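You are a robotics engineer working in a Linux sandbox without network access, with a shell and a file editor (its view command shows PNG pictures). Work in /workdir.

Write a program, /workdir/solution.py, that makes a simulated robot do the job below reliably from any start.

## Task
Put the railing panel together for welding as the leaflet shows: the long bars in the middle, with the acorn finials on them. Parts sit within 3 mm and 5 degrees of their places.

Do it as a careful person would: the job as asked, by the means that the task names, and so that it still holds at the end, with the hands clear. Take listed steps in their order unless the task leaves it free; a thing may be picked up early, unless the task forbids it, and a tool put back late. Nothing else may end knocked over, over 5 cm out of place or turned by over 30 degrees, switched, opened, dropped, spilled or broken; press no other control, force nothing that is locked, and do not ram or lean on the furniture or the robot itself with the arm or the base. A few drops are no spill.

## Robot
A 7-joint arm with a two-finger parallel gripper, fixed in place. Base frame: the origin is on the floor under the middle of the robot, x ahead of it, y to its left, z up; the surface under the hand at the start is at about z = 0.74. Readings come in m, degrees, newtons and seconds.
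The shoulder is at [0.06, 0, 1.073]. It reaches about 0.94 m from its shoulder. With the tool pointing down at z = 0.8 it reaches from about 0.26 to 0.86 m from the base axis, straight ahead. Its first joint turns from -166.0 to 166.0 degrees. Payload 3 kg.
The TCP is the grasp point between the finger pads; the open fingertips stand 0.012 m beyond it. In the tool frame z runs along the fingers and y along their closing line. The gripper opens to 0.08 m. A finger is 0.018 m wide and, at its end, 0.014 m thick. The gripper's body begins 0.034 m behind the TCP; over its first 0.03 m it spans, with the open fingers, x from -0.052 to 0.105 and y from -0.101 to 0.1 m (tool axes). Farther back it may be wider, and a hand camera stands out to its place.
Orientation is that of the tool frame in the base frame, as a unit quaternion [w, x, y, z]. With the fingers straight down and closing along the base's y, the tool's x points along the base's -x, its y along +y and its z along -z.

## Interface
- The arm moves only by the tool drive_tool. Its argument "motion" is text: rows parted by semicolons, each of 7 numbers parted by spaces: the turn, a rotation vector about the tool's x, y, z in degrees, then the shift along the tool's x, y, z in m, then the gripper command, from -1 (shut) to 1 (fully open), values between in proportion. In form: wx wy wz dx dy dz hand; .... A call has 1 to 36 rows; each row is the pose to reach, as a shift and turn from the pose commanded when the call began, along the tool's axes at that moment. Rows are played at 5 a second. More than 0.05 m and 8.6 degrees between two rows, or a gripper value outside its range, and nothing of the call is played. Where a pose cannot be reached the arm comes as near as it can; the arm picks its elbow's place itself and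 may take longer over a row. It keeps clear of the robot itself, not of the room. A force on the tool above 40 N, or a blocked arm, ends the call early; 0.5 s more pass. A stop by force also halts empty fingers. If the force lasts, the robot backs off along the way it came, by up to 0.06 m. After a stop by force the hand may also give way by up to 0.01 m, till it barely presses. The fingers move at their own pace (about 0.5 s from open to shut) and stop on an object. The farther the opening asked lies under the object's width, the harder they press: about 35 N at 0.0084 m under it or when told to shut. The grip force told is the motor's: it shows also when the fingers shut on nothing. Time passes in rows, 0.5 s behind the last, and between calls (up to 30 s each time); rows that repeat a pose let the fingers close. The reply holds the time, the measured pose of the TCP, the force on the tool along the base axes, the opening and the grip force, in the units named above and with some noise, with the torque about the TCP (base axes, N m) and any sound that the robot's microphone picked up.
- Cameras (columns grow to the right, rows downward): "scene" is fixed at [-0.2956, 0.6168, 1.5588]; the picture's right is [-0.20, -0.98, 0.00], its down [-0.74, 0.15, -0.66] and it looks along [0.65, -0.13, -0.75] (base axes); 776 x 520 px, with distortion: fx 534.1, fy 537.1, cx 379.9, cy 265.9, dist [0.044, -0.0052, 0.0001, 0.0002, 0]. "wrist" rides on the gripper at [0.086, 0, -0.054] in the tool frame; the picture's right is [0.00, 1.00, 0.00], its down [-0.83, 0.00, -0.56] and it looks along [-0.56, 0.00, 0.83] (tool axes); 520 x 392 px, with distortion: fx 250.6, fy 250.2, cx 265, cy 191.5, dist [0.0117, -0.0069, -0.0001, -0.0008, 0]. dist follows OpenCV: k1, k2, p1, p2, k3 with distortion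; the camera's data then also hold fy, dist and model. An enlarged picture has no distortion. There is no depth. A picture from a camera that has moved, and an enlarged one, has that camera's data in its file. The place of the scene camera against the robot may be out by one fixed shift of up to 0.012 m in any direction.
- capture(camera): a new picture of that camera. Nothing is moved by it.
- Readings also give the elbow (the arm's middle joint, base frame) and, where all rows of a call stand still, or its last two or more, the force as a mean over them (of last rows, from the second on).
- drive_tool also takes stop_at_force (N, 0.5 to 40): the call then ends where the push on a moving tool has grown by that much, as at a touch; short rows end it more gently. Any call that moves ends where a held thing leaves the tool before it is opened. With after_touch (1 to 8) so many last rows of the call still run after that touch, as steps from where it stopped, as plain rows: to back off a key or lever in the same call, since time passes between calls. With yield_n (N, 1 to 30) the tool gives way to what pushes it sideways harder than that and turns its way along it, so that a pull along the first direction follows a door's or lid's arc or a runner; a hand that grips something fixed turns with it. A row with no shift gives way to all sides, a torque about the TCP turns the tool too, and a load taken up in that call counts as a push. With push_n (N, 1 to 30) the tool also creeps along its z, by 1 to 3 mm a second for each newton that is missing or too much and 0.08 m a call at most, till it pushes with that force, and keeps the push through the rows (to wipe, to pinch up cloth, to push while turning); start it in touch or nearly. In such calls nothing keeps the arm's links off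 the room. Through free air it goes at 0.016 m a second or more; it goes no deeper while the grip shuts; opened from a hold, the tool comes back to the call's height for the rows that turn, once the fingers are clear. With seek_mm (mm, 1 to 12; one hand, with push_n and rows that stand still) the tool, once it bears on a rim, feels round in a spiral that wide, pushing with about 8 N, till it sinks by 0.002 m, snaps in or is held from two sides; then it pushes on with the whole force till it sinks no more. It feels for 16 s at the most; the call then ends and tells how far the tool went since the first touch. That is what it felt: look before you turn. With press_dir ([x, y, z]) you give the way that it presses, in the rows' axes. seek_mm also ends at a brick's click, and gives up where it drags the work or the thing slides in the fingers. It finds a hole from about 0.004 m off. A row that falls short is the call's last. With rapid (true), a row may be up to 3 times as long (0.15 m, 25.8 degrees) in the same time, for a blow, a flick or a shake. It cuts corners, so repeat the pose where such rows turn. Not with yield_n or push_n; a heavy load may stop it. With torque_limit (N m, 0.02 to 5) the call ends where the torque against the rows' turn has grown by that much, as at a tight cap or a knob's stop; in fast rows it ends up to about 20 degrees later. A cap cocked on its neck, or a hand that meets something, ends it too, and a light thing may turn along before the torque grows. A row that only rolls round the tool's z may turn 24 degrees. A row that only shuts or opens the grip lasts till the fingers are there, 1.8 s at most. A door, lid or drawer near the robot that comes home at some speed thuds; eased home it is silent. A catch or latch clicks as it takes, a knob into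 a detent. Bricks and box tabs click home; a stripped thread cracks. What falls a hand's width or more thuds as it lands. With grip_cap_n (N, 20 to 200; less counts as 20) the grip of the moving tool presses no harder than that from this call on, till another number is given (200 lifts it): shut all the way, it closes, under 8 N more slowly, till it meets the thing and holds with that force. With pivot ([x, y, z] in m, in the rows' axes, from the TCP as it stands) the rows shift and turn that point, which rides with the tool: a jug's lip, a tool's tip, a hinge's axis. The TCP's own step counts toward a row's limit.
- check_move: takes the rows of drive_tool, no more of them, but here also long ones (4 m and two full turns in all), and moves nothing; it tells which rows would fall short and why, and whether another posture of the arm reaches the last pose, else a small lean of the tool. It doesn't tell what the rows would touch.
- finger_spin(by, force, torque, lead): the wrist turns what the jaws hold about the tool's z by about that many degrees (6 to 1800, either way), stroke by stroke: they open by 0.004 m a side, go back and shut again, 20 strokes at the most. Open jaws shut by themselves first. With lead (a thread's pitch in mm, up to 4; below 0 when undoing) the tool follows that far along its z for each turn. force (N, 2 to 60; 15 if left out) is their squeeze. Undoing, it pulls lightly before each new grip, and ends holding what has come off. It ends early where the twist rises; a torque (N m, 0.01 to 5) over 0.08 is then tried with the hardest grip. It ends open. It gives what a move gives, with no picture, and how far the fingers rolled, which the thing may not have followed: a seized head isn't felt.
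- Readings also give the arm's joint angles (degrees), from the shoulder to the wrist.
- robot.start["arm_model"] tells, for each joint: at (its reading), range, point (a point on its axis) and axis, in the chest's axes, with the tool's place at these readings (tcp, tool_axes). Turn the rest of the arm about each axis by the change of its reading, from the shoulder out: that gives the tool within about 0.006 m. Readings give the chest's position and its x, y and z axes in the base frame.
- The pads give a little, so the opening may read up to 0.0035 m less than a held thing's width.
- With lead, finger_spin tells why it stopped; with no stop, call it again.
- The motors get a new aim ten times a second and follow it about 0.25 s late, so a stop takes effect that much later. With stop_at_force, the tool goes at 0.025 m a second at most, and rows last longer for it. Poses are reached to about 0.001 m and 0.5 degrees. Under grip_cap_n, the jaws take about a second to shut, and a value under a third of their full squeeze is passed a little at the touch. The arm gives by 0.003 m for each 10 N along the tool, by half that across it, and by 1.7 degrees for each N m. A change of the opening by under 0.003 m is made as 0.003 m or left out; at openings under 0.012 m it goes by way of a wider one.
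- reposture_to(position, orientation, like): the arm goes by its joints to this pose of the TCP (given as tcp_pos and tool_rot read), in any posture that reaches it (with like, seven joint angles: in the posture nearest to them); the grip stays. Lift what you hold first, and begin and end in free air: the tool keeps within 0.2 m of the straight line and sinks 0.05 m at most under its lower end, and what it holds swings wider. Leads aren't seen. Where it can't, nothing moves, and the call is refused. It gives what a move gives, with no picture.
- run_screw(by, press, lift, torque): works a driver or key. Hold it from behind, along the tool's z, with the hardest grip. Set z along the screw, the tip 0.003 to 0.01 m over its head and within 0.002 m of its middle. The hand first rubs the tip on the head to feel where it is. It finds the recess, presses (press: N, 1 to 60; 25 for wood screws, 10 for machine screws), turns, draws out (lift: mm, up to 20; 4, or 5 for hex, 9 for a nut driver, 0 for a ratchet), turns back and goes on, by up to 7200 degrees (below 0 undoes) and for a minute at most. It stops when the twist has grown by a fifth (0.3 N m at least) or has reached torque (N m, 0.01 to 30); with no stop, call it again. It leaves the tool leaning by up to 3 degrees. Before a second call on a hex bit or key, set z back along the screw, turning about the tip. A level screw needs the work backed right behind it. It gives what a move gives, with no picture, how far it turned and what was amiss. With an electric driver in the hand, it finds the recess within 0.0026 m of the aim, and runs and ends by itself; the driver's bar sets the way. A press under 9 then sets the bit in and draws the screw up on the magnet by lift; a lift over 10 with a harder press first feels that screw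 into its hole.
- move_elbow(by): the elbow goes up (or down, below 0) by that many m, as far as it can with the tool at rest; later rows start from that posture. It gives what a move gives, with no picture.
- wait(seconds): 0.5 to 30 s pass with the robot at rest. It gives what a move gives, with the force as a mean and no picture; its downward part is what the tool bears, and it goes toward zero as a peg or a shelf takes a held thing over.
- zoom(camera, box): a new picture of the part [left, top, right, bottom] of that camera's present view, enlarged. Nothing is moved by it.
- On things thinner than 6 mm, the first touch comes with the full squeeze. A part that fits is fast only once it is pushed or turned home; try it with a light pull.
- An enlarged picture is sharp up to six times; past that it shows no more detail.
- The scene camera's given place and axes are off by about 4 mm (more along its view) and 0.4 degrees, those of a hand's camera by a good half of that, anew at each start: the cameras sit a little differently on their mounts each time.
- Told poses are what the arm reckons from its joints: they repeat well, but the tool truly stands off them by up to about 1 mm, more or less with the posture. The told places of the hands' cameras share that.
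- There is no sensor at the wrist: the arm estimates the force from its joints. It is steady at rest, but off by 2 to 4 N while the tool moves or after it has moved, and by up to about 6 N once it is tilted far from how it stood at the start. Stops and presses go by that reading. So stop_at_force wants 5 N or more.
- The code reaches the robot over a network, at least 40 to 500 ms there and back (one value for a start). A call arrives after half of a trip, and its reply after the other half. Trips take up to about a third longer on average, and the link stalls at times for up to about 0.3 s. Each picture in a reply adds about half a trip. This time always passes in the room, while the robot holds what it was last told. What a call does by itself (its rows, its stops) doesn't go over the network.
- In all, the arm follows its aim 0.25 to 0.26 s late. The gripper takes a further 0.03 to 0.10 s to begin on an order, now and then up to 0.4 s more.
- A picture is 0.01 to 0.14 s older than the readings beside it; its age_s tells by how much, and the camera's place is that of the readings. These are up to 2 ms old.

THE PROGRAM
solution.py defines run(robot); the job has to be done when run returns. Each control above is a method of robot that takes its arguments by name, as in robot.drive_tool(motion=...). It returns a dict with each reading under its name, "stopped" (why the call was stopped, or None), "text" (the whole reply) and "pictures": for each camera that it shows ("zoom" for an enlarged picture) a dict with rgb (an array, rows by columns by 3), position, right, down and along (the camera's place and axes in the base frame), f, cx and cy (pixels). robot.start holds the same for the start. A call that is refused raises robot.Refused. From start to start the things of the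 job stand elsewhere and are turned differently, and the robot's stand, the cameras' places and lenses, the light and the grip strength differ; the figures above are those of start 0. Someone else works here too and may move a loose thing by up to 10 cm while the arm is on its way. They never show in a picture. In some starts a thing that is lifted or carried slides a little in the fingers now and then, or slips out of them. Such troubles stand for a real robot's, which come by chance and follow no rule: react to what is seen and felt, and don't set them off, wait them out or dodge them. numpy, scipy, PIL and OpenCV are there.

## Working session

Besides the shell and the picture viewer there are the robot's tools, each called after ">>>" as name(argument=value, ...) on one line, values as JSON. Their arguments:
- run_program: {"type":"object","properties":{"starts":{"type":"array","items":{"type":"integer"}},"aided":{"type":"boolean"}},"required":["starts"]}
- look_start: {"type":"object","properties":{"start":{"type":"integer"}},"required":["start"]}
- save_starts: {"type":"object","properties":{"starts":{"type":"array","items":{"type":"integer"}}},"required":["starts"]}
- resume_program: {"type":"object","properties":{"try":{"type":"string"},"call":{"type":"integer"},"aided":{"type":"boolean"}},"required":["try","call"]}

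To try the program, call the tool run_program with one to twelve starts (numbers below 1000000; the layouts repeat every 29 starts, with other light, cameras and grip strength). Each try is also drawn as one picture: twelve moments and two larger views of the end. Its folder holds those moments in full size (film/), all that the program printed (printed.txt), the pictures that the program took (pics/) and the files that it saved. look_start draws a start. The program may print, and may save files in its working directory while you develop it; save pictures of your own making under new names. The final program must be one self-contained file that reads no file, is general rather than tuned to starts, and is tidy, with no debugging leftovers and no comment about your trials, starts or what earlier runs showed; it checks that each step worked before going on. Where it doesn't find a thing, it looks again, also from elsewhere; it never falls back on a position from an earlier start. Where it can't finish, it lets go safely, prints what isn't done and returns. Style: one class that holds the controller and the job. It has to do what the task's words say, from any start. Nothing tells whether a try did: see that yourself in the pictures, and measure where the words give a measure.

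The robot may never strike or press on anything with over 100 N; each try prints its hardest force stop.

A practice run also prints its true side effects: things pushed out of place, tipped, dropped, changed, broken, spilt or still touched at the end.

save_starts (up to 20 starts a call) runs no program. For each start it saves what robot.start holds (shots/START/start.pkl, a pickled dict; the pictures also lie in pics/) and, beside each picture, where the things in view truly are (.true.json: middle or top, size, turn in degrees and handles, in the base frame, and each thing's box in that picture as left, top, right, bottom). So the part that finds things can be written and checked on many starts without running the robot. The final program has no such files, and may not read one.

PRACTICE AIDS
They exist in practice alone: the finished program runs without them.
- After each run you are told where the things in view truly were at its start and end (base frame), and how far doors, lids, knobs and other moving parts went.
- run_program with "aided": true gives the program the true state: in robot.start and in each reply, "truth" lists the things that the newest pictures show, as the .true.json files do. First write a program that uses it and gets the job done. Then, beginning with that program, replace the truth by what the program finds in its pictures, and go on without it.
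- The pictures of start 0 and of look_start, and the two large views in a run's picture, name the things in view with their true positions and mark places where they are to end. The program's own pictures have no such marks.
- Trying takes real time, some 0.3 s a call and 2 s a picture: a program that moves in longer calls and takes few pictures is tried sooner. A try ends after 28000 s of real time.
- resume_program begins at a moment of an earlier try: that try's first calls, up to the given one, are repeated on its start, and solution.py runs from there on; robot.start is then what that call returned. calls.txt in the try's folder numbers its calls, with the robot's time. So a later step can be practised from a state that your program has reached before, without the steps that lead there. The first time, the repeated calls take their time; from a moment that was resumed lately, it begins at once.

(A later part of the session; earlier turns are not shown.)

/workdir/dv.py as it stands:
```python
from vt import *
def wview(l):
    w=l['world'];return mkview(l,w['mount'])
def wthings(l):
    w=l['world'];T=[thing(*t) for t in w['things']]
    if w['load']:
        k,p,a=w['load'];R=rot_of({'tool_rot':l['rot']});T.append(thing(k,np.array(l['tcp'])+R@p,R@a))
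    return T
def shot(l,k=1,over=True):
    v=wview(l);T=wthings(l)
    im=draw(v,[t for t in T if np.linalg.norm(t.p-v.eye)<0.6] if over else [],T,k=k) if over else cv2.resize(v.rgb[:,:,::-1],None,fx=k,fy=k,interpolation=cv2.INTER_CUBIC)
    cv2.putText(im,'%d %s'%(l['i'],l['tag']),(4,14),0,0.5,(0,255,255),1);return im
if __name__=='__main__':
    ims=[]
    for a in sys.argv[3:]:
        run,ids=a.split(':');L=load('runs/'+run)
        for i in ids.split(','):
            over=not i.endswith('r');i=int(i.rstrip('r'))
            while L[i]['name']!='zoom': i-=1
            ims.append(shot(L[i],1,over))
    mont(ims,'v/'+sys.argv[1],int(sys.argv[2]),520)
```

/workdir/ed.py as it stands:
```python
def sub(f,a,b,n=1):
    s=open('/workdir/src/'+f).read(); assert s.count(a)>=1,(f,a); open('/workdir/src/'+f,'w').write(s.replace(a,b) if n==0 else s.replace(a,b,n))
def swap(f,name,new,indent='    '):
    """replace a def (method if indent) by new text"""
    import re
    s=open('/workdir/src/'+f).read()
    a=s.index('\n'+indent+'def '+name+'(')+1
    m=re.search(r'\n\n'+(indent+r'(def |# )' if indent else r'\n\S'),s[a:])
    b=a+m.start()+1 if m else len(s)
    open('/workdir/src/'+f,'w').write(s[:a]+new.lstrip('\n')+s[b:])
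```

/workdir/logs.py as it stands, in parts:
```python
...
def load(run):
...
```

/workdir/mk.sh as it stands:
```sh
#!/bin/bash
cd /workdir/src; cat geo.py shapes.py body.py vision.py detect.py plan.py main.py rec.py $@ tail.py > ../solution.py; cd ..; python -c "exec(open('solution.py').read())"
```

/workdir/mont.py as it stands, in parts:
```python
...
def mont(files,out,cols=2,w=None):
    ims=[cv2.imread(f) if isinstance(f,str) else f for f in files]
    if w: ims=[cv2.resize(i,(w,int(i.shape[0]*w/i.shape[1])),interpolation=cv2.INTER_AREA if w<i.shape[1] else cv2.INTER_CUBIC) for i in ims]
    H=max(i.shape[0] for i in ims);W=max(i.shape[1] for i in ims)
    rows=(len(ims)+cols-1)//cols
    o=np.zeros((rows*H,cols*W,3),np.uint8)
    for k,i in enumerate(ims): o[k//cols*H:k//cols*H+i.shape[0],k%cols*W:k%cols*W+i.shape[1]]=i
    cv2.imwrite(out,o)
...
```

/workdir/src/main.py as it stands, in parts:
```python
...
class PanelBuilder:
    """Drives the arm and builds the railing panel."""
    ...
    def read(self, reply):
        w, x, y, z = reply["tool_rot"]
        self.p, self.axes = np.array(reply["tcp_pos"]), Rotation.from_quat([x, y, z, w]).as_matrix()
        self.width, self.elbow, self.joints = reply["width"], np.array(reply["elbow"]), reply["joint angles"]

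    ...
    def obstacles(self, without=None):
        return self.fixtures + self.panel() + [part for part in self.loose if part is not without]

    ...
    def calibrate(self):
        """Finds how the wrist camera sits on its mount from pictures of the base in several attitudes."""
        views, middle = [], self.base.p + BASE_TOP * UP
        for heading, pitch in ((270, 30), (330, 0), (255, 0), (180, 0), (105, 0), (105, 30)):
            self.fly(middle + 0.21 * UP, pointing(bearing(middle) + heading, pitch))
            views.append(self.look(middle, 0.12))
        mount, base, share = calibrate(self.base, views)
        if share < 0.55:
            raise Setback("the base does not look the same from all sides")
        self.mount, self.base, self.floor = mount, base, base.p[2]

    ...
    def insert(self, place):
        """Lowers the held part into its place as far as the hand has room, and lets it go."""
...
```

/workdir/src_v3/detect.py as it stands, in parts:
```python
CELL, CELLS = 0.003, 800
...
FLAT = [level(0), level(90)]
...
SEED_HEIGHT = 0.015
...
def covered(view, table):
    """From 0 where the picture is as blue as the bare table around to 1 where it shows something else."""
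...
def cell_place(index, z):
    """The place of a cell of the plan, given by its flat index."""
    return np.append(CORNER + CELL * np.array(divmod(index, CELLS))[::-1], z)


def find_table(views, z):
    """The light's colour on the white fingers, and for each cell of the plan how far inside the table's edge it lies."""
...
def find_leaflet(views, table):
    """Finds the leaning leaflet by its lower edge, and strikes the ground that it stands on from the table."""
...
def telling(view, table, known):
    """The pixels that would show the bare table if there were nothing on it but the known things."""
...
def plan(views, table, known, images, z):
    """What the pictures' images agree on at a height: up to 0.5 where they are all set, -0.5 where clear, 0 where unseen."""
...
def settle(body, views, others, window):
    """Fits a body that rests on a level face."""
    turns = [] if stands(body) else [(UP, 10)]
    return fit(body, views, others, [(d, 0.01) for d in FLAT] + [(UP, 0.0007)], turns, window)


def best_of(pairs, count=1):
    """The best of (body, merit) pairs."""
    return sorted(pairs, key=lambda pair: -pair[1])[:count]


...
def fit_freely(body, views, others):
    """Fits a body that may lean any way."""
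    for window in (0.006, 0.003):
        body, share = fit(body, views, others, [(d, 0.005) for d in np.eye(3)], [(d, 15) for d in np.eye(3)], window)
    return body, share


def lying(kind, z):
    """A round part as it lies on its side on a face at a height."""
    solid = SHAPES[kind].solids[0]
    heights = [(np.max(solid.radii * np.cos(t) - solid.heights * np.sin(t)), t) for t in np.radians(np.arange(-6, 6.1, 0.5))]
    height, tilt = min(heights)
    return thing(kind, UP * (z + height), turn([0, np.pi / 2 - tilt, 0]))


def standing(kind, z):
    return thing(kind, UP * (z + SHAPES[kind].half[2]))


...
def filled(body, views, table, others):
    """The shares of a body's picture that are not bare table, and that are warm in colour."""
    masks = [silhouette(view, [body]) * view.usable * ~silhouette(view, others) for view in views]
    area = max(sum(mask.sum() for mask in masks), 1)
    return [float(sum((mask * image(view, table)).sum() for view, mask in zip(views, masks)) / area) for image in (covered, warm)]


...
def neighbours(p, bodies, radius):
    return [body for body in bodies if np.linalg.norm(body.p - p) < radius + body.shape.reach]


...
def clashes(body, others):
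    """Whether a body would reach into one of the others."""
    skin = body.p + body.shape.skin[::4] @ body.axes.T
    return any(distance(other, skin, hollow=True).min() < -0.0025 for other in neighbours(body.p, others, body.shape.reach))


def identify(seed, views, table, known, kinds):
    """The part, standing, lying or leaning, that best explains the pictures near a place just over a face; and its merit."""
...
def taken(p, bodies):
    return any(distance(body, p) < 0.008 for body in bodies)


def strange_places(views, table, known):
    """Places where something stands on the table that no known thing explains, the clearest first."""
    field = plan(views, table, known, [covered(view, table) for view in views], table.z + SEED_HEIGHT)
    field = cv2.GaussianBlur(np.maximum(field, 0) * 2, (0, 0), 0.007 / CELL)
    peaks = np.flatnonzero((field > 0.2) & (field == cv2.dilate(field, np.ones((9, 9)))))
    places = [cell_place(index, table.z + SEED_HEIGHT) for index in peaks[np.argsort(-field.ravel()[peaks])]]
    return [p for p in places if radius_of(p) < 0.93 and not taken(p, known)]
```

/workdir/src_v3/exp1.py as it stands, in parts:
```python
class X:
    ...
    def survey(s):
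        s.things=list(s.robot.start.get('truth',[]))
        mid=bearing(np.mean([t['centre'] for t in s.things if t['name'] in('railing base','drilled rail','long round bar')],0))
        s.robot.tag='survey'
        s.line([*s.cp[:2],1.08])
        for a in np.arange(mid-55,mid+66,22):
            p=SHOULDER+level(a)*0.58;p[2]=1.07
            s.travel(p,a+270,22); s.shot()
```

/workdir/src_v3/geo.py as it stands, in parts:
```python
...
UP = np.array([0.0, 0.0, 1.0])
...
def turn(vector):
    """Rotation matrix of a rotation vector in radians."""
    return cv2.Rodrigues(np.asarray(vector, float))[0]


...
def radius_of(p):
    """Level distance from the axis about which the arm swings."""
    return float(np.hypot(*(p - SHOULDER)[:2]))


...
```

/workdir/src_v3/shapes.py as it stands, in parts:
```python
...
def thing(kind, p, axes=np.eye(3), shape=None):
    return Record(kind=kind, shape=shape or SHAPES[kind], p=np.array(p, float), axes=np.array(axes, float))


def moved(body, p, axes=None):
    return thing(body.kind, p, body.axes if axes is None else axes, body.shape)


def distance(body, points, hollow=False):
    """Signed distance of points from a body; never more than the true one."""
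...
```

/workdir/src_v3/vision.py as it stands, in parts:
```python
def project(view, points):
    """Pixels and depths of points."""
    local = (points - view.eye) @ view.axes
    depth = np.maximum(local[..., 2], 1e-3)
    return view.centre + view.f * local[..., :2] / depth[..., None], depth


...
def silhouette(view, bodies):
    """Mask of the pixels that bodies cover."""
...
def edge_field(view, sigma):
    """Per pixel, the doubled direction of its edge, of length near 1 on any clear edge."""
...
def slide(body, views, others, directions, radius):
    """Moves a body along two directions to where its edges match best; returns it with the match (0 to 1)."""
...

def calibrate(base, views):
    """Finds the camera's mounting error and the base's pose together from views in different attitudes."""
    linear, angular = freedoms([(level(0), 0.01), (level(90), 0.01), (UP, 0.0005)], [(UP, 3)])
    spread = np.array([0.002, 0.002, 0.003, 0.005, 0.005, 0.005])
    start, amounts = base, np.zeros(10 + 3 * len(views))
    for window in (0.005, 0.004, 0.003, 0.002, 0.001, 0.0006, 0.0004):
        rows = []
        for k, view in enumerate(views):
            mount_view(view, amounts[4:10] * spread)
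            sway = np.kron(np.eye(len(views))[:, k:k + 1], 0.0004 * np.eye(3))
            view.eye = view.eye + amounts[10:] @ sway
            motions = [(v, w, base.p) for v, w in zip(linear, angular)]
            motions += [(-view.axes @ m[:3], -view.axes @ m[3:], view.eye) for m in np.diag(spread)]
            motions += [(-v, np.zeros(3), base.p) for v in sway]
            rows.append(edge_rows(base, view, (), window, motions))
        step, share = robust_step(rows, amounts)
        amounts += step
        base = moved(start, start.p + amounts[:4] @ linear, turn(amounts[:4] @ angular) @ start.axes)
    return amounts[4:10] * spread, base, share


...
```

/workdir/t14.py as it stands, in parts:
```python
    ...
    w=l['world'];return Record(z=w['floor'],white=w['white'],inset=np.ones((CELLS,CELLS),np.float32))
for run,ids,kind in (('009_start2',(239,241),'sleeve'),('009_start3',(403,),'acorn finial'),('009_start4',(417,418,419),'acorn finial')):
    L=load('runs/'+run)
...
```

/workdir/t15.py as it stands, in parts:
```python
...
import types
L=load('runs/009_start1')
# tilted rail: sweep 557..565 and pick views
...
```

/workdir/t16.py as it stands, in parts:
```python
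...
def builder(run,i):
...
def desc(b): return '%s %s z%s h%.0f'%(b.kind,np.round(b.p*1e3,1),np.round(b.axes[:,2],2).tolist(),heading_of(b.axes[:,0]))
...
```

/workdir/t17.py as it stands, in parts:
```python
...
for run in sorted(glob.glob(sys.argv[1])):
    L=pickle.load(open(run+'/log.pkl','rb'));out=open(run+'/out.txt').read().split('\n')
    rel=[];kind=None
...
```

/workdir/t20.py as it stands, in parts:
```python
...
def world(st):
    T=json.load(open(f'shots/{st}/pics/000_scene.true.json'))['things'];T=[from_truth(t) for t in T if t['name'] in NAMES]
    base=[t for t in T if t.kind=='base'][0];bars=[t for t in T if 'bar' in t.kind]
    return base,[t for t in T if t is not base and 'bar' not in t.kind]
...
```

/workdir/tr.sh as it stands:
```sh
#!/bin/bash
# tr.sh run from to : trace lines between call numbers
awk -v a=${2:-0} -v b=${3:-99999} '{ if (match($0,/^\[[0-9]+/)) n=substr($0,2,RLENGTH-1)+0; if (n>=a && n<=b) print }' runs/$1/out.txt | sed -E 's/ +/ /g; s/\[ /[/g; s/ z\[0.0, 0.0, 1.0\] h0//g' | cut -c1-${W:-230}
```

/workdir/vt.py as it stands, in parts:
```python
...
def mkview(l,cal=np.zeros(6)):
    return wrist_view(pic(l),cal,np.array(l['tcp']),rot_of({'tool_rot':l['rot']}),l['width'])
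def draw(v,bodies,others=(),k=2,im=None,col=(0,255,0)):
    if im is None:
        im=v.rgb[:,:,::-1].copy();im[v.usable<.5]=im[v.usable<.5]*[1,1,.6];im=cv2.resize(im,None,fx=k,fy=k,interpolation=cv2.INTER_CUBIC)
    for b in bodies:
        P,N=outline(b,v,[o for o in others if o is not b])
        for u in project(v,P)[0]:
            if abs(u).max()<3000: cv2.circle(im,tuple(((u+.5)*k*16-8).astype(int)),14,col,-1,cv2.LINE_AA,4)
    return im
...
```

```bash
cd /workdir && cat > t23.py <<'E'
from t16 import *
import json
src=open('src/vision.py').read()
for run in ['009_start1','009_start4','010_start29','010_start32','010_start34','010_start31']:
    L=load('runs/'+run);st=int(run.split('start')[1])%29
    tr=[t for t in json.load(open(f'shots/{st}/pics/000_scene.true.json'))['things'] if t['name']=='railing base'][0]
    ls=[l for l in L if l['name']=='zoom' and l['tag']=='calibrate'];base=[thing(*t) for t in ls[0]['world']['things'] if t[0]=='base'][0]
    for pr in ('0.0005','0.0001'):
        exec(src.replace('(UP, 0.0005)], [(UP, 3)]','(UP, %s)], [(UP, 3)]'%pr))
        b0=moved(base,np.append(base.p[:2],.74))
        m,b,sh=calibrate(b0,[mkview(l) for l in ls]);print(run,pr,'start z %.1f'%(base.p[2]*1e3),m*1e3,(b.p-[*tr['centre'][:2],.74])*1e3,round(sh,3))
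E
python t23.py
```

```text
009_start1 0.0005 start z 742.7 [ 2.06  0.21  4.31 -1.68  0.52 -2.81] [ 0.22 -1.01 -0.11] 0.789
009_start1 0.0001 start z 742.7 [ 2.05  0.26  4.22 -1.66  0.55 -2.82] [ 0.22 -1.01 -0.01] 0.788
009_start4 0.0005 start z 742.0 [-0.9   2.    2.35 -0.47 -2.34 -2.77] [-0.23  0.5  -0.08] 0.795
009_start4 0.0001 start z 742.0 [-0.9   2.03  2.29 -0.46 -2.34 -2.78] [-0.22  0.5  -0.  ] 0.794
010_start29 0.0005 start z 742.5 [ 0.57 -0.35  3.54  2.24  1.5  -0.86] [ 0.71  0.79 -0.  ] 0.816
010_start29 0.0001 start z 742.5 [ 0.57 -0.35  3.54  2.22  1.51 -0.86] [ 0.71  0.79 -0.  ] 0.815
010_start32 0.0005 start z 737.4 [ 1.79  1.1  -2.8  -0.18  0.87 -0.29] [ 0.3  -1.85 -0.24] 0.835
010_start32 0.0001 start z 737.4 [ 1.78  1.18 -2.99 -0.19  0.9  -0.27] [ 0.31 -1.85 -0.01] 0.834
010_start34 0.0005 start z 737.4 [-0.3   0.94 -2.95 -2.58  1.99 -0.71] [ 0.6  -0.25 -0.12] 0.81
010_start34 0.0001 start z 737.4 [-0.28  0.99 -3.05 -2.57  1.92 -0.76] [ 0.6  -0.25 -0.01] 0.81
010_start31 0.0005 start z 739.2 [ 1.47 -1.2  -0.39 -2.49  0.6  -0.01] [-0.5   0.17 -0.13] 0.865
010_start31 0.0001 start z 739.2 [ 1.46 -1.15 -0.49 -2.51  0.62 -0.  ] [-0.5   0.17 -0.01] 0.864
```

```bash
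cd /workdir && python - <<'E'
from ed import *
sub('main.py','mount, base, share = calibrate(self.base, views)','mount, base, share = calibrate(moved(self.base, np.append(self.base.p[:2], self.floor)), views)')
E
cat > t24.py <<'E'
from t16 import *
def sweep_at(run,i):
    L=load('runs/'+run)
    while L[i]['tag']!='sweep': i+=1
    j=i
    while L[j]['tag'] in('sweep','unwind'): j+=1
    V=[wview(l) for l in L[i:j] if l['name']=='zoom'];B=builder(run,j)
    B.table=find_table(V,B.floor);find_leaflet(V,B.table)
    return B,V
if __name__=='__main__':
    ims=[]
    for run,i in (('010_start30',584),('010_start32',543),('010_start30',395)):
        B,V=sweep_at(run,i)
        field=np.maximum(plan(V,B.table,B.obstacles(),[covered(v,B.table) for v in V],B.table.z+SEED_HEIGHT),0)*2
        k=np.hypot(*np.mgrid[-10:11,-10:11])*CELL;k=np.exp(-((k-0.0228)/0.002)**2);k/=k.sum()
        ring=cv2.filter2D(field,-1,k.astype(np.float32));blob=cv2.GaussianBlur(field,(0,0),0.007/CELL)
        for nm,f in (('ring',ring),('blob',blob)):
            pk=np.flatnonzero((f>0.12)&(f==cv2.dilate(f,np.ones((9,9)))));print(run,nm,[((cell_place(p,0)[:2]*1e3).round().tolist(),round(float(f.ravel()[p]),2)) for p in pk[np.argsort(-f.ravel()[pk])] if radius_of(cell_place(p,0))<.93][:9])
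        im=np.dstack([(B.table.inset>0)*.3,field,field])*255
        ims.append(cv2.resize(im[300:720,400:720][::-1].astype(np.uint8),None,fx=1.6,fy=1.6,interpolation=cv2.INTER_NEAREST))
    mont(ims,'v/a.png',3)
E
python t24.py
```

```text
010_start30 ring [([609.0, 423.0], 0.47), ([210.0, 915.0], 0.18)]
010_start30 blob [([615.0, 405.0], 0.19), ([597.0, 441.0], 0.17), ([129.0, 864.0], 0.13)]
010_start32 ring [([522.0, 111.0], 0.38), ([207.0, 903.0], 0.15)]
010_start32 blob [([192.0, 918.0], 0.21), ([543.0, 108.0], 0.19), ([501.0, 120.0], 0.16)]
010_start30 ring [([609.0, 426.0], 0.54), ([111.0, 864.0], 0.13), ([96.0, 852.0], 0.13), ([180.0, 879.0], 0.13), ([597.0, 384.0], 0.13), ([138.0, 834.0], 0.13), ([144.0, 903.0], 0.12)]
010_start30 blob [([612.0, 405.0], 0.3), ([630.0, 426.0], 0.24), ([117.0, 843.0], 0.21), ([597.0, 441.0], 0.19), ([162.0, 891.0], 0.19), ([804.0, 231.0], 0.14)]
```

View /workdir/v/a.png

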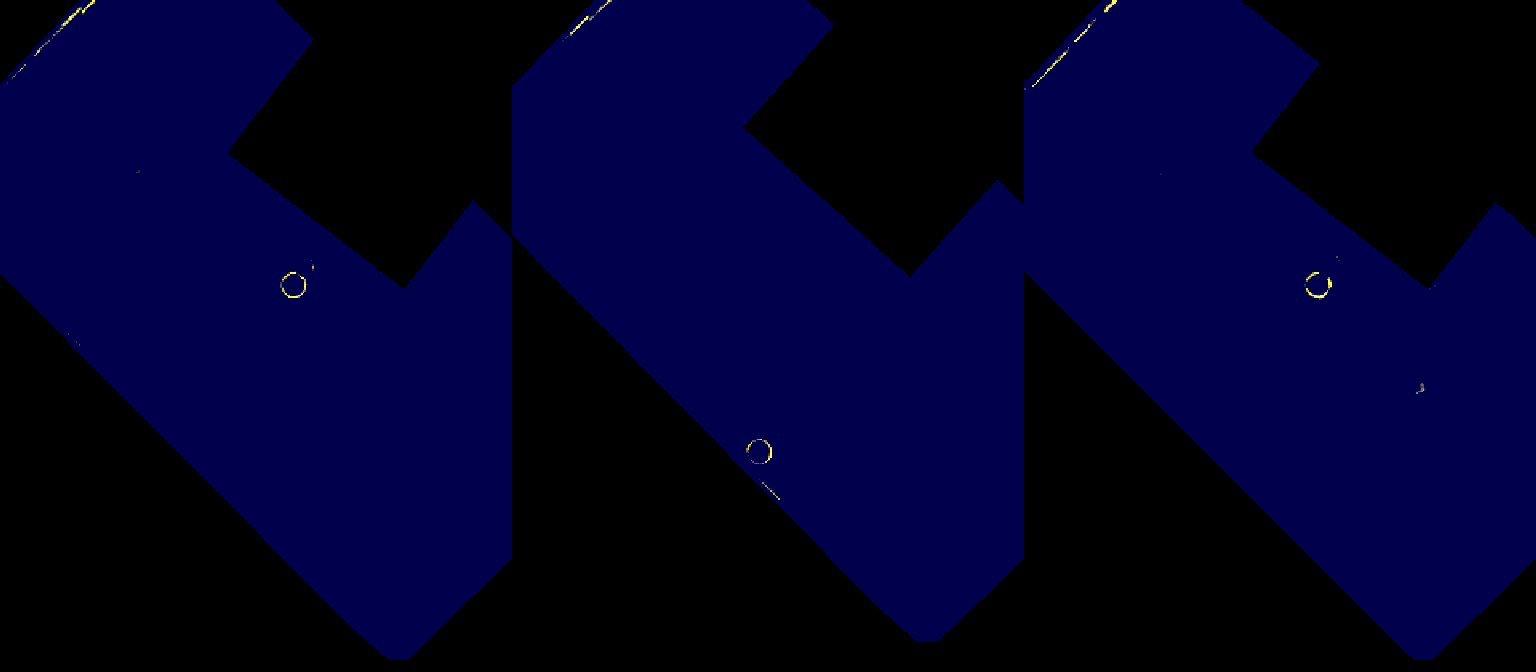

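```bash
cd /workdir && python - <<'E'
from ed import *
swap('detect.py','strange_places','''
def strange_places(views, table, known):
    """Places where something stands on the table that no known thing explains: the middles of flat rings, then the clearest first."""
    field = 2 * np.maximum(plan(views, table, known, [covered(view, table) for view in views], table.z + SEED_HEIGHT), 0)
    wall = np.exp(-((CELL * np.hypot(*np.mgrid[-10:11, -10:11]) - 0.0228) / 0.002) ** 2)
    lumps = cv2.GaussianBlur(field, (0, 0), 0.007 / CELL)
    places = []
    for score, least in ((cv2.filter2D(field, -1, wall / wall.sum()) - lumps, 0.27), (lumps, 0.2)):
        peaks = np.flatnonzero((score > least) & (score == cv2.dilate(score, np.ones((9, 9)))))
        places += [cell_place(index, table.z + SEED_HEIGHT) for index in peaks[np.argsort(-score.ravel()[peaks])]]
    return [p for p in places if radius_of(p) < 0.93 and not taken(p, known)]
''','')
E
cat > t25.py <<'E'
from t16 import *
from t24 import sweep_at
def close(run,i,kinds=PanelBuilder.SMALL_PARTS,sw=None):
    L=load('runs/'+run);ids=[j for j in range(i-3,i+1) if L[j]['name']=='zoom'];V=[wview(L[j]) for j in ids]
    B=builder(run,ids[0]);known=B.obstacles();ims=[]
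    for seed in strange_places(V,B.table,known):
        if taken(seed,known): continue
        t=time.time();part,merit=identify(seed,V,B.table,known,kinds);print(run,i,seed*1e3,desc(part),round(merit,2),round(time.time()-t,1))
        if merit>.5: known=known+[part]
    return [draw(v,known[len(B.obstacles()):],known,k=1) for v in V]
if __name__=='__main__':
    ims=[]
    for a in sys.argv[1:]:
        r,i=a.split(':');ims+=close(r,int(i))
    mont(ims,'v/a.png',4,480)
E
python t25.py 010_start30:419 010_start33:757 010_start33:729 010_start33:769;  W=200 ./tr.sh 010_start35 80 220 | grep -v ledges | head -40
```

```text
010_start30 419 [609.   423.   754.44] ring [607.6 424.3 749.7] z[0.0, 0.0, 1.0] h0 0.5 5.2
010_start33 757 [537.   258.   754.37] ball finial [521.2 254.4 749.6] z[-0.95, -0.04, 0.3] h-160 0.25 11.8
010_start33 757 [495.   273.   754.37] sleeve [509.3 276.5 751.9] z[0.2, 0.98, 0.0] h79 0.19 11.2
010_start33 757 [513.   255.   754.37] sleeve [513.2 252.3 752.4] z[0.0, 0.0, 1.0] h0 0.36 10.0
010_start33 729 [768.   360.   754.37] ball finial [780.3 370.5 749.8] z[0.61, 0.72, 0.34] h39 0.25 4.4
010_start33 729 [783.   378.   754.37] ball finial [777.3 380.6 752.4] z[0.94, -0.34, 0.06] h-20 0.6 4.5
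010_start33 769 [540.   261.   754.37] ball finial [527.5 253.7 752.5] z[1.0, -0.04, 0.06] h-2 0.12 9.7
010_start33 769 [513.   258.   754.37] ball finial [515.5 263.  752.6] z[-0.36, -0.93, 0.05] h-151 0.58 10.6
[83 157s] study [792. 33. 755.2] ['ring [798. 29.6 763.7] z[0.29, 0.96, 0.0] h73'] [0.77]
[83 157s] survey cpu 24 missing {} ['leaflet', 'tray', 'rack'] base [513.1 297.6 740.1] z[0.0, 0.0, 1.0] h142
 short 163 594; long 198 629; short 233 664; long 268 700; rail 349 258; rail 718 195; ring 656 355; acorn 522 496; acorn 357 567; sleev 220 747; ball 308 773; ball 254 551; sleev 156 513; sleev 161 4
[83 157s] ===== long bar -0.033
[83 157s] pick rail [348.5 257.8 747.8] z[0.0, 0.0, 1.0] h126 att [-53.9 -15. -0. ] grip [0. 0. 10.] rel [-47.7 -15. -0. ] 0.012 0
[89 173s] feel True [-0.3 0.5 0. ] [0.7, 0.1, 0.6]
[91 176s] gripped 0.0296 [0.93, 0.93, 0.92, 0.92]
[91 176s] set down rail [619.4 -26.4 747.7] z[0.0, 0.0, 1.0] h132
[94 181s] load [0.7 0.1 0.2] [0.1 -0.1 0.1] True 0.98
[95 183s] DROP rail set_down [618.4 -25.9 777.4]
Setback: the rail slipped out of the fingers.
[115 233s] lying rail rail [620.2 -27.3 747.6] z[0.0, 0.0, 1.0] h132 [0.97, 0.84, 0.84]
[120 245s] study [111. 909. 755.2] [] []
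[120 245s] survey cpu 36 missing {} ['leaflet', 'tray', 'rack'] base [513.4 297.5 739.9] z[0.0, 0.0, 1.0] h142
 short 163 594; long 198 629; short 233 664; long 268 700; rail 718 195; ring 656 355; acorn 522 496; acorn 357 567; sleev 220 747; ball 308 773; ball 254 551; sleev 156 513; sleev 161 448; sleev 386 
[120 245s] ===== long bar -0.033
[120 245s] pick rail [717.7 195.3 747.4] z[0.0, 0.0, 1.0] h37 att [217.3 0. -0. ] grip [0. 0. 6.5] rel [89.3 0. -0. ] 0.012 0
[127 264s] feel True [0.4 0.5 0.6] [0.4, -0.1, -0.3]
[129 266s] gripped 0.0299 [0.94, 0.94, 0.92, 0.92]
[129 266s] set down rail [68.2 649.9 747.7] z[0.0, 0.0, 1.0] h89
[134 278s] load [1.2 -0. 0.1] [-0. -0. 0.] True 0.8
[137 284s] feel True [0.5 1. 2.1] [-0.1, -1.0, 1.5]
[139 287s] pick long bar [198.1 629.5 835.3] att [0. 0. -0.] grip [0. 0. 76.] rel [-8. 0. -0.] 0.012 0
[144 300s] feel True [0.5 0.4 0. ] [-0.4, 0.0, 0.6]
[146 302s] gripped 0.0157 [0.75, 0.75, 0.77, 0.77]
[146 302s] DROP long bar line_up [413.2 536.4 973.1]
Setback: the long bar slipped out of the fingers.
[171 355s] lying long bar False [0.29, 0.29, 0.23, 0.37, 0.36, 0.45, 0.42, 0.34, 0.33, 0.41, 0.41, 0.39, 0.4]
[175 365s] study [66. 864. 755.2] [] []
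[179 372s] study [342. 582. 755.2] ['unknown [336. 576. 755.2]'] [0.0]
[183 383s] misfit long bar inf [0.12, 0.14] [1. -0.2 0.1] [0.4 0.6 -0. ]
[183 383s] survey cpu 62 missing {'long bar': 1} ['leaflet', 'tray', 'rack', 'unknown'] base [513.4 297.7 739.8] z[0.0, 0.0, 1.0] h142
 ring 656 355; acorn 522 496; acorn 357 567; sleev 220 747; ball 308 773; ball 254 551; sleev 156 513; sleev 161 448; sleev 386 492; ring 877 232; ring 798 30; rail 620 -27; rail 68 650; short 163 594
[183 383s] ===== long bar -0.033
[183 383s] pick long bar [268.4 699.8 835.3] att [0. 0. -0.] grip [0. 0. 76.] rel [-8. 0. -0.] 0.012 0
[188 398s] feel True [-0.3 0.1 0. ] [0.9, -0.1, 0.6]
[190 401s] gripped 0.0157 [0.76, 0.76, 0.76, 0.76]
[194 408s] load [-1.9 -0.5 1.8] [0.1 0.7 -0. ] True 0.79
[194 408s] base [-0.3 0. 0.6] 0.02 tips [0. 0. 0.] [0.85]
[194 408s] release [-8. -0.7 -0.1] 0.012 0
```

View /workdir/v/a.png

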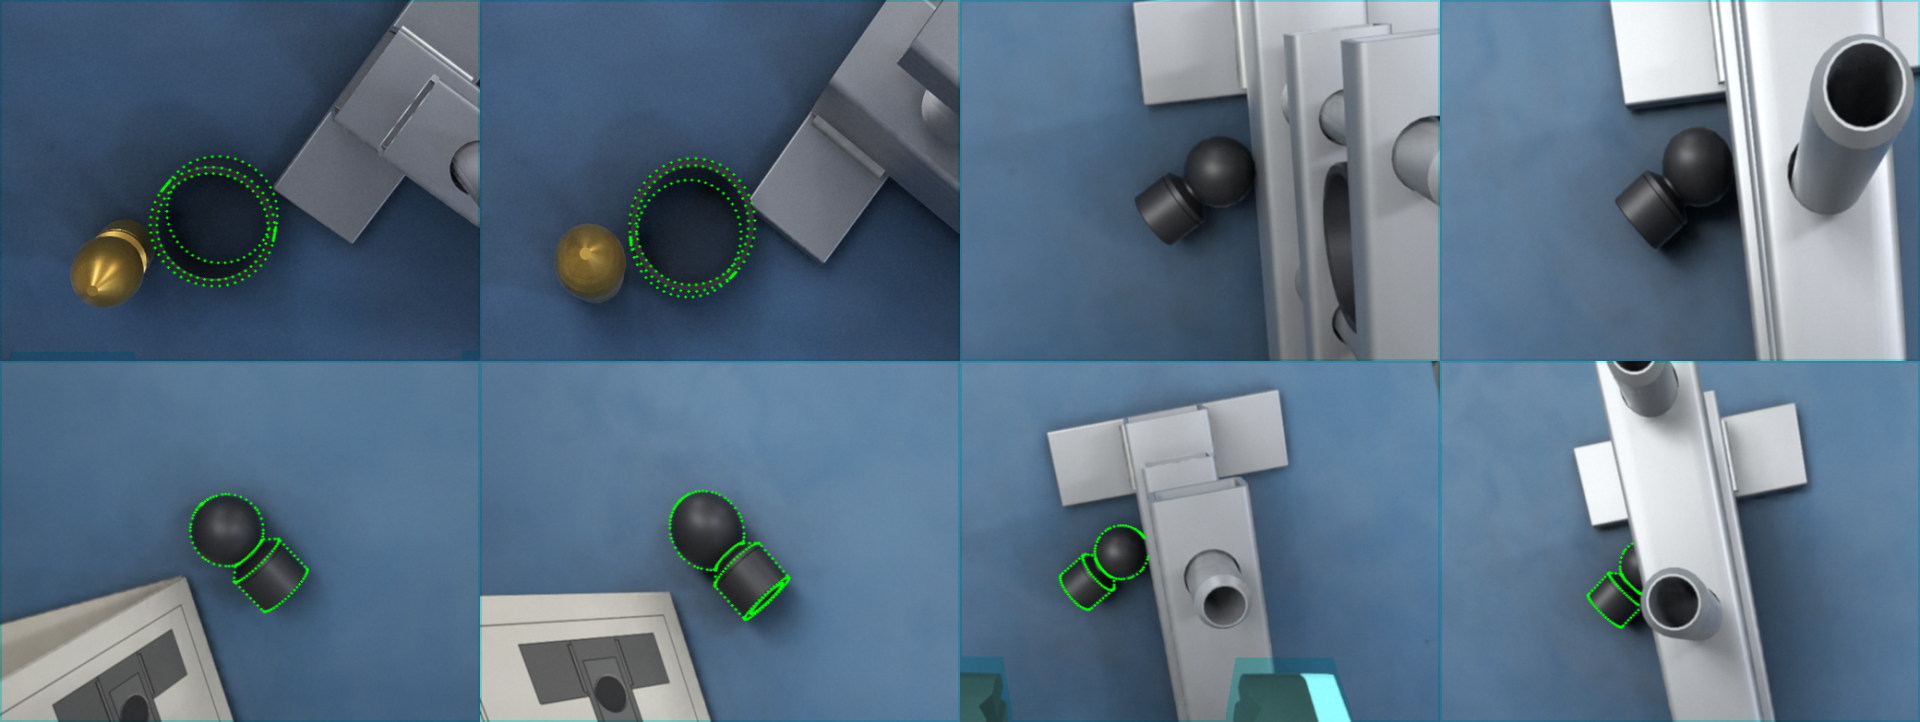

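```bash
cd /workdir && cat > t26.py <<'E'
from t16 import *
run,i='010_start33',757
L=load('runs/'+run);ids=[j for j in range(i-3,i+1) if L[j]['name']=='zoom'];V=[wview(L[j]) for j in ids]
B=builder(run,ids[0]);known=B.obstacles();seed=np.array([.513,.255,.75437]);others=neighbours(seed,known,.15);ground=seed-SEED_HEIGHT*UP
for kind in ('ball finial','sleeve'):
  for h in range(0,360 if 'fin' in kind else 180,15):
    b=lying(kind,0);t=time.time();b,m=slide(moved(b,b.p+ground,turn(UP*np.radians(h))@b.axes),V,others,FLAT,.014);t1=time.time()
    f=filled(b,V,B.table,others)[0];t2=time.time()
    if m>.25: 
        s,sh=settle(b,V,others,.003);print(kind,h,b.p*1e3,round(m,2),round(f,2),'->',desc(s),round(sh,2),clashes(s,others),'%.3f %.3f'%(t1-t,t2-t1))
mont([(np.dstack([covered(v,B.table)]*3)*255).astype(np.uint8) for v in V]+[(np.dstack([np.linalg.norm(edge_field(v,4.0),axis=2)]*3)*255).astype(np.uint8) for v in V],'v/a.png',4,480)
E
python t26.py
```

```text
ball finial 0 [501.33 252.67 752.78] 0.36 0.83 -> ball finial [502.6 252.8 752.3] z[0.99, 0.13, 0.06] h7 0.62 True 0.106 0.007
ball finial 15 [502.5  250.33 752.78] 0.47 0.88 -> ball finial [503.3 250.4 752.3] z[0.92, 0.39, 0.06] h23 0.7 True 0.066 0.004
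ball finial 30 [503.67 248.   752.78] 0.53 0.9 -> ball finial [503.9 249.1 752.3] z[0.86, 0.51, 0.06] h31 0.67 True 0.070 0.005
ball finial 45 [502.5  245.67 752.78] 0.49 0.88 -> ball finial [504.2 248.6 752.4] z[0.82, 0.56, 0.06] h34 0.67 True 0.070 0.006
ball finial 60 [507.17 242.17 752.78] 0.43 0.84 -> ball finial [506.4 245.9 752.7] z[0.56, 0.83, 0.06] h56 0.57 True 0.087 0.007
ball finial 75 [514.17 266.67 752.78] 0.4 0.83 -> ball finial [515.  265.6 752.6] z[0.34, 0.94, 0.06] h70 0.27 False 0.098 0.007
ball finial 90 [513.   269.   752.78] 0.38 0.73 -> ball finial [513.5 269.3 753.3] z[0.03, 1.0, 0.06] h88 0.21 False 0.096 0.006
ball finial 105 [509.5  267.83 752.78] 0.37 0.64 -> ball finial [509.7 268.  753.2] z[-0.25, 0.97, 0.06] h105 0.24 False 0.117 0.006
ball finial 120 [515.33 245.67 752.78] 0.42 0.64 -> ball finial [516.6 245.6 752.5] z[-0.47, 0.88, 0.06] h118 0.44 True 0.088 0.005
ball finial 135 [515.33 245.67 752.78] 0.36 0.59 -> ball finial [517.2 246.7 754.1] z[-0.63, 0.77, 0.06] h129 0.23 True 0.076 0.004
ball finial 150 [521.17 249.17 752.78] 0.34 0.6 -> ball finial [520.5 249.5 752.4] z[-0.87, 0.48, 0.06] h151 0.41 True 0.080 0.004
ball finial 180 [501.33 252.67 752.78] 0.28 0.74 -> ball finial [501.1 251.8 752.9] z[-1.0, -0.04, 0.06] h-178 0.24 True 0.105 0.007
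ball finial 240 [513.   263.17 752.78] 0.3 0.84 -> ball finial [515.4 262.9 752.4] z[-0.35, -0.93, 0.06] h-111 0.66 False 0.084 0.007
ball finial 255 [515.33 263.17 752.78] 0.4 0.87 -> ball finial [515.4 262.9 752.4] z[-0.35, -0.93, 0.06] h-111 0.66 False 0.095 0.007
ball finial 270 [513.   264.33 752.78] 0.42 0.76 -> ball finial [513.1 263.6 752.6] z[-0.1, -0.99, 0.06] h-96 0.53 False 0.086 0.005
ball finial 285 [507.17 262.   752.78] 0.31 0.58 -> ball finial [509.  263.2 752.6] z[0.32, -0.94, 0.06] h-71 0.41 False 0.076 0.004
ball finial 300 [504.83 260.83 752.78] 0.35 0.5 -> ball finial [506.  261.5 752.4] z[0.64, -0.77, 0.06] h-50 0.42 False 0.093 0.004
ball finial 315 [513.   253.83 752.78] 0.33 0.48 -> ball finial [513.1 253.3 753.3] z[0.66, -0.75, 0.06] h-49 0.22 False 0.119 0.007
ball finial 330 [516.5  256.17 752.78] 0.28 0.45 -> ball finial [516.7 255.7 753.2] z[0.84, -0.54, 0.06] h-33 0.19 False 0.100 0.005
sleeve 0 [517.67 253.83 751.87] 0.35 0.71 -> sleeve [517.  253.6 752.4] z[1.0, -0.03, 0.0] h-2 0.2 False 0.132 0.007
sleeve 15 [511.83 252.67 751.87] 0.44 0.86 -> sleeve [511.9 253.5 752. ] z[0.98, 0.21, 0.0] h12 0.21 False 0.084 0.004
sleeve 30 [509.5  257.33 751.87] 0.53 0.81 -> sleeve [510.4 256.9 752. ] z[0.82, 0.57, 0.0] h35 0.24 False 0.076 0.004
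sleeve 45 [506.   255.   751.87] 0.42 0.77 -> sleeve [507.8 255.2 751.7] z[0.71, 0.7, 0.0] h45 0.24 True 0.070 0.005
sleeve 60 [509.5  251.5  751.87] 0.33 0.85 -> sleeve [510.  252.  751.7] z[0.55, 0.84, 0.0] h57 0.19 True 0.092 0.006
sleeve 75 [511.83 258.5  751.87] 0.26 0.83 -> sleeve [512.7 257.9 752. ] z[0.34, 0.94, 0.0] h70 0.27 False 0.110 0.005
sleeve 90 [515.33 253.83 751.87] 0.32 0.79 -> sleeve [517.1 253.9 752.4] z[-0.03, 1.0, 0.0] h92 0.32 False 0.111 0.005
sleeve 105 [509.5  252.67 751.87] 0.34 0.82 -> sleeve [507.6 253.2 751.4] z[-0.21, 0.98, 0.0] h102 0.27 True 0.101 0.005
sleeve 120 [511.83 253.83 751.87] 0.33 0.81 -> sleeve [512.3 255.2 751.6] z[-0.48, 0.88, 0.0] h119 0.25 False 0.075 0.004
sleeve 135 [510.67 255.   751.87] 0.3 0.79 -> sleeve [510.3 254.4 751.2] z[-0.65, 0.76, 0.0] h130 0.23 False 0.091 0.004
sleeve 150 [513.   258.5  751.87] 0.29 0.75 -> sleeve [512.9 258.1 752.1] z[-0.89, 0.46, 0.0] h153 0.23 False 0.112 0.007
sleeve 165 [516.5  269.   751.87] 0.32 0.7 -> sleeve [516.4 270.2 751.8] z[-0.94, 0.33, 0.0] h160 0.21 False 0.104 0.004
```

View /workdir/v/a.png

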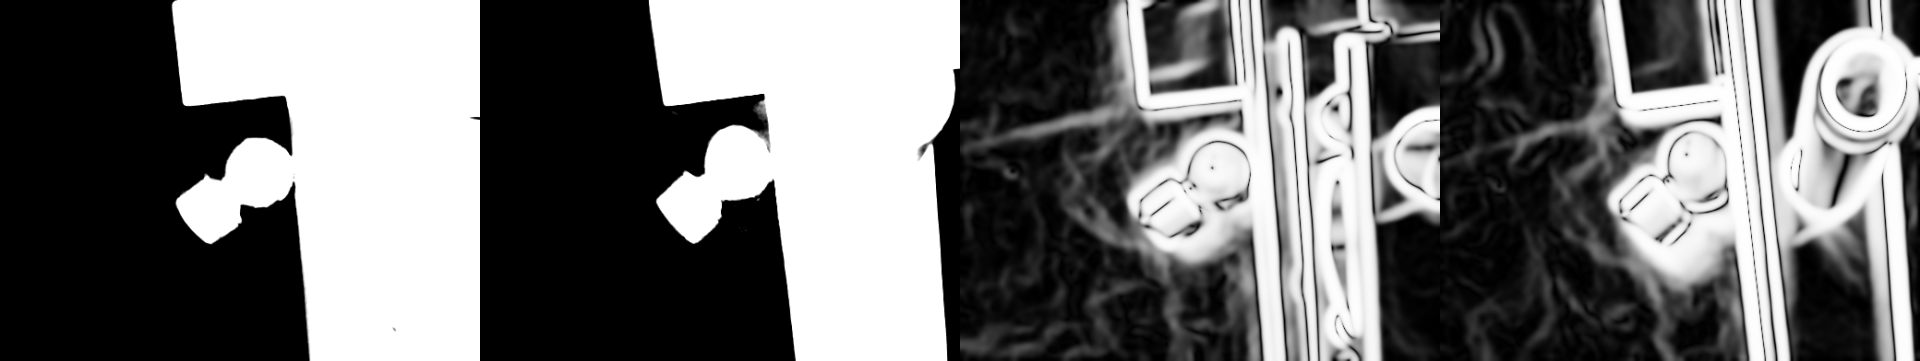

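```bash
cd /workdir && python - <<'E'
from ed import *
swap('detect.py','strange_places','''
def strange_places(views, table, known):
    """Places where something stands on the table that no known thing explains: the middles of flat rings, then the clearest first."""
    field = 2 * np.maximum(plan(views, table, known, [covered(view, table) for view in views], table.z + SEED_HEIGHT), 0)
    rows, columns = CELL * np.mgrid[-10:11, -10:11]
    wall, sector = np.exp(-((np.hypot(rows, columns) - 0.0228) / 0.002) ** 2), np.floor(np.arctan2(rows, columns) / np.pi * 4) % 8
    arcs = np.sort([cv2.filter2D(field, -1, wall * (sector == k) * 8 / wall.sum()) for k in range(8)], axis=0)
    lumps, places = cv2.GaussianBlur(field, (0, 0), 0.007 / CELL), []
    for score in (arcs[2:5].mean(axis=0) - 2 * lumps + 0.05, lumps):
        peaks = np.flatnonzero((score > 0.2) & (score == cv2.dilate(score, np.ones((9, 9)))))
        places += [cell_place(index, table.z + SEED_HEIGHT) for index in peaks[np.argsort(-score.ravel()[peaks])]]
    return [p for p in places if radius_of(p) < 0.93 and not taken(p, known)]
''','')
swap('detect.py','identify','''
def overlap(body, views, table, clear):
    """From 0 to 1, how well a body matches what covers the table in and around its picture, among the `clear` pixels."""
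    both, either = 120, 200
    for view, pixels in zip(views, clear):
        mask, spread = silhouette(view, [body]), 2 * int(0.006 * view.f / project(view, body.p)[1]) + 1
        patch = covered(view, table) * pixels * cv2.dilate(mask.astype(np.uint8), np.ones((spread, spread)))
        both, either = both + patch[mask].sum(), either + pixels[mask].sum() + patch[~mask].sum()
    return float(both / either)


def identify(seed, views, table, known, kinds):
    """The part, standing, lying or leaning, that best explains the pictures near a place just over a face; and its merit."""
    others, ground = neighbours(seed, known, 0.15), seed - SEED_HEIGHT * UP
    clear = [telling(view, table, known) for view in views]

    def tried(body, heading):
        body, match = slide(moved(body, body.p + ground, turn(UP * np.radians(heading)) @ body.axes), views, others, FLAT, 0.014)
        return body, 0.0 if clashes(body, others, 0.005) else match * overlap(body, views, table, clear)

    def rated(body, share):
        if (filled(body, views, table, others)[1] > 0.4) != (body.shape.tone == "brass") or clashes(body, others):
            return body, 0.0
        return body, (share + slide(body, views, others, FLAT, 0.0005)[1] + overlap(body, views, table, clear)) / 3

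    guesses = best_of([tried(standing(kind, 0), 0) for kind in kinds], 3)
    results = [rated(*settle(body, views, others, 0.003)) for body, _ in guesses]
    if best_of(results)[0][1] < 0.72:
        for kind in (kind for kind in kinds if "bar" not in kind):
            guesses += best_of([tried(lying(kind, 0), heading) for heading in range(0, 360 if "finial" in kind else 180, 15)], 2)
        results += [rated(*settle(body, views, others, 0.003)) for body, _ in best_of(guesses[len(results):], 4)]
    if best_of(results)[0][1] < 0.62 and best_of(guesses)[0][1] > 0.15:
        for body, _ in best_of(guesses, 3):
            body, share = fit_freely(body, views, others)
            results.append(rated(body, share - 0.2))
    return best_of(results)[0]
''','')
swap('detect.py','clashes','''
def clashes(body, others, depth=0.0025):
    """Whether a body would reach into one of the others."""
    skin = body.p + body.shape.skin[::4] @ body.axes.T
    return any(distance(other, skin, hollow=True).min() < -depth for other in neighbours(body.p, others, body.shape.reach))
''','')
E
cat > t27.py <<'E'
from t16 import *
import re
_bo=best_of
def go(run,sel):
    L=load('runs/'+run);out=open('runs/'+run+'/out.txt').read().split('\n');B=None
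    for l in out:
        m=re.match(r'\[(\d+) \S+ study (\[.*?\])\s+(\[.*)',l)
        if not m or not sel(int(m[1]),l): continue
        i=int(m[1]);ids=[j for j in range(i-4,i+1) if L[j]['name']=='zoom'][-2:];V=[wview(L[j]) for j in ids]
        B=B or builder(run,ids[0]);known=[thing(*t) for t in L[ids[0]]['world']['things'] if t[0]!='unknown'];p=np.array([float(x) for x in m[2][1:-1].split()])/1e3
        print(run[-7:],i,'OLD',re.sub(r' +',' ',m[3])[:110])
        for seed in strange_places(V,B.table,known):
            if taken(seed,known) or np.linalg.norm((seed-p)[:2])>.05: continue
            t=time.time();part,merit=identify(seed,V,B.table,known,KINDS);ov=overlap(part,V,B.table,[telling(v,B.table,known) for v in V])
            print('      ',seed[:2]*1e3,desc(part),'merit %.2f ov %.2f t %.1f'%(merit,ov,time.time()-t))
            if merit>.5: known=known+[part]
KINDS=PanelBuilder.SMALL_PARTS
if __name__=='__main__':
    go('010_start30',lambda i,l:i in(419,423) or 36<i<70)
    go('010_start33',lambda i,l:i in(725,729,757))
    KINDS=KINDS+('long bar',)
    go('010_start35',lambda i,l:i in(175,179))
E
python t27.py; python t24.py >/dev/null; python - <<'E'
import sys;sys.path.insert(0,'/workdir')
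from t24 import *
for run,i in (('010_start30',584),('010_start32',543),('010_start30',395),('010_start33',738)):
    B,V=sweep_at(run,i);print([(p[:2]*1e3).round().tolist() for p in strange_places(V,B.table,B.obstacles())])
E
```

```text
start30 46 OLD ['ring [711.4 348.9 764.2] z[-0.85, 0.53, 0.0] h148'] [0.75]
       [711. 348.] ring [711.4 348.9 764.2] z[-0.85, 0.53, 0.0] h148 merit 0.81 ov 0.93 t 3.8
start30 50 OLD ['acorn finial [627.6 458.1 763.7] z[0.0, 0.0, 1.0] h0'] [0.74]
       [627. 456.] acorn finial [627.6 458.1 763.7] z[0.0, 0.0, 1.0] h0 merit 0.82 ov 0.97 t 0.5
start30 54 OLD ['acorn finial [485. 615.8 764.2] z[0.0, 0.0, 1.0] h0'] [0.74]
       [486. 615.] acorn finial [485.  615.8 764.2] z[0.0, 0.0, 1.0] h0 merit 0.81 ov 0.96 t 0.5
start30 58 OLD ['ball finial [433. 678.1 762.7] z[0.0, 0.0, 1.0] h0'] [0.73]
       [435. 678.] ball finial [433.  678.1 762.7] z[0.0, 0.0, 1.0] h0 merit 0.76 ov 0.83 t 0.6
start30 62 OLD ['ball finial [317.4 813.9 762.6] z[0.0, 0.0, 1.0] h0'] [0.77]
       [318. 816.] ball finial [317.4 813.9 762.6] z[0.0, 0.0, 1.0] h0 merit 0.78 ov 0.82 t 0.2
start30 66 OLD ['sleeve [285.4 502. 752.1] z[0.0, 0.0, 1.0] h0'] [0.81]
       [291. 498.] sleeve [285.4 502.  752.1] z[0.0, 0.0, 1.0] h0 merit 0.79 ov 0.76 t 0.6
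start30 419 OLD [] []
       [606. 423.] ring [607.6 424.2 749.7] z[0.0, 0.0, 1.0] h0 merit 0.62 ov 0.53 t 4.7
start30 423 OLD [] []
       [606. 423.] ring [607.7 424.3 749.6] z[0.0, 0.0, 1.0] h0 merit 0.62 ov 0.52 t 4.5
start33 725 OLD ['unknown [165. 900. 754.4] z[0.0, 0.0, 1.0] h0'] [0.17]
       [162. 897.] ring [151.7 898.  763.4] z[-0.72, 0.69, 0.0] h136 merit 0.31 ov 0.60 t 1.0
start33 729 OLD ['ball finial [777.3 380.6 752.4] z[0.94, -0.34, 0.06] h-20'] [0.6]
       [783. 378.] ball finial [777.3 380.6 752.4] z[0.94, -0.34, 0.06] h-20 merit 0.69 ov 0.86 t 3.9
start33 757 OLD ['unknown [513. 255. 754.4] z[0.0, 0.0, 1.0] h0'] [0.36]
       [513. 255.] ball finial [515.4 262.9 752.4] z[-0.35, -0.93, 0.06] h-111 merit 0.72 ov 0.89 t 10.4
start35 175 OLD [] []
       [ 78. 885.] ring [ 64.3 880.1 759.3] z[-0.71, 0.69, 0.15] h140 merit 0.38 ov 0.71 t 1.4
start35 179 OLD ['unknown [336. 576. 755.2] z[0.0, 0.0, 1.0] h0'] [0.0]
       [336. 576.] long bar [344.2 577.7 830.3] z[0.07, -0.01, 1.0] h3 merit 0.81 ov 0.91 t 4.7
[[609.0, 426.0]]
[[522.0, 111.0], [192.0, 918.0]]
[[609.0, 426.0], [612.0, 405.0], [630.0, 426.0], [117.0, 843.0]]
[[516.0, 264.0]]
```

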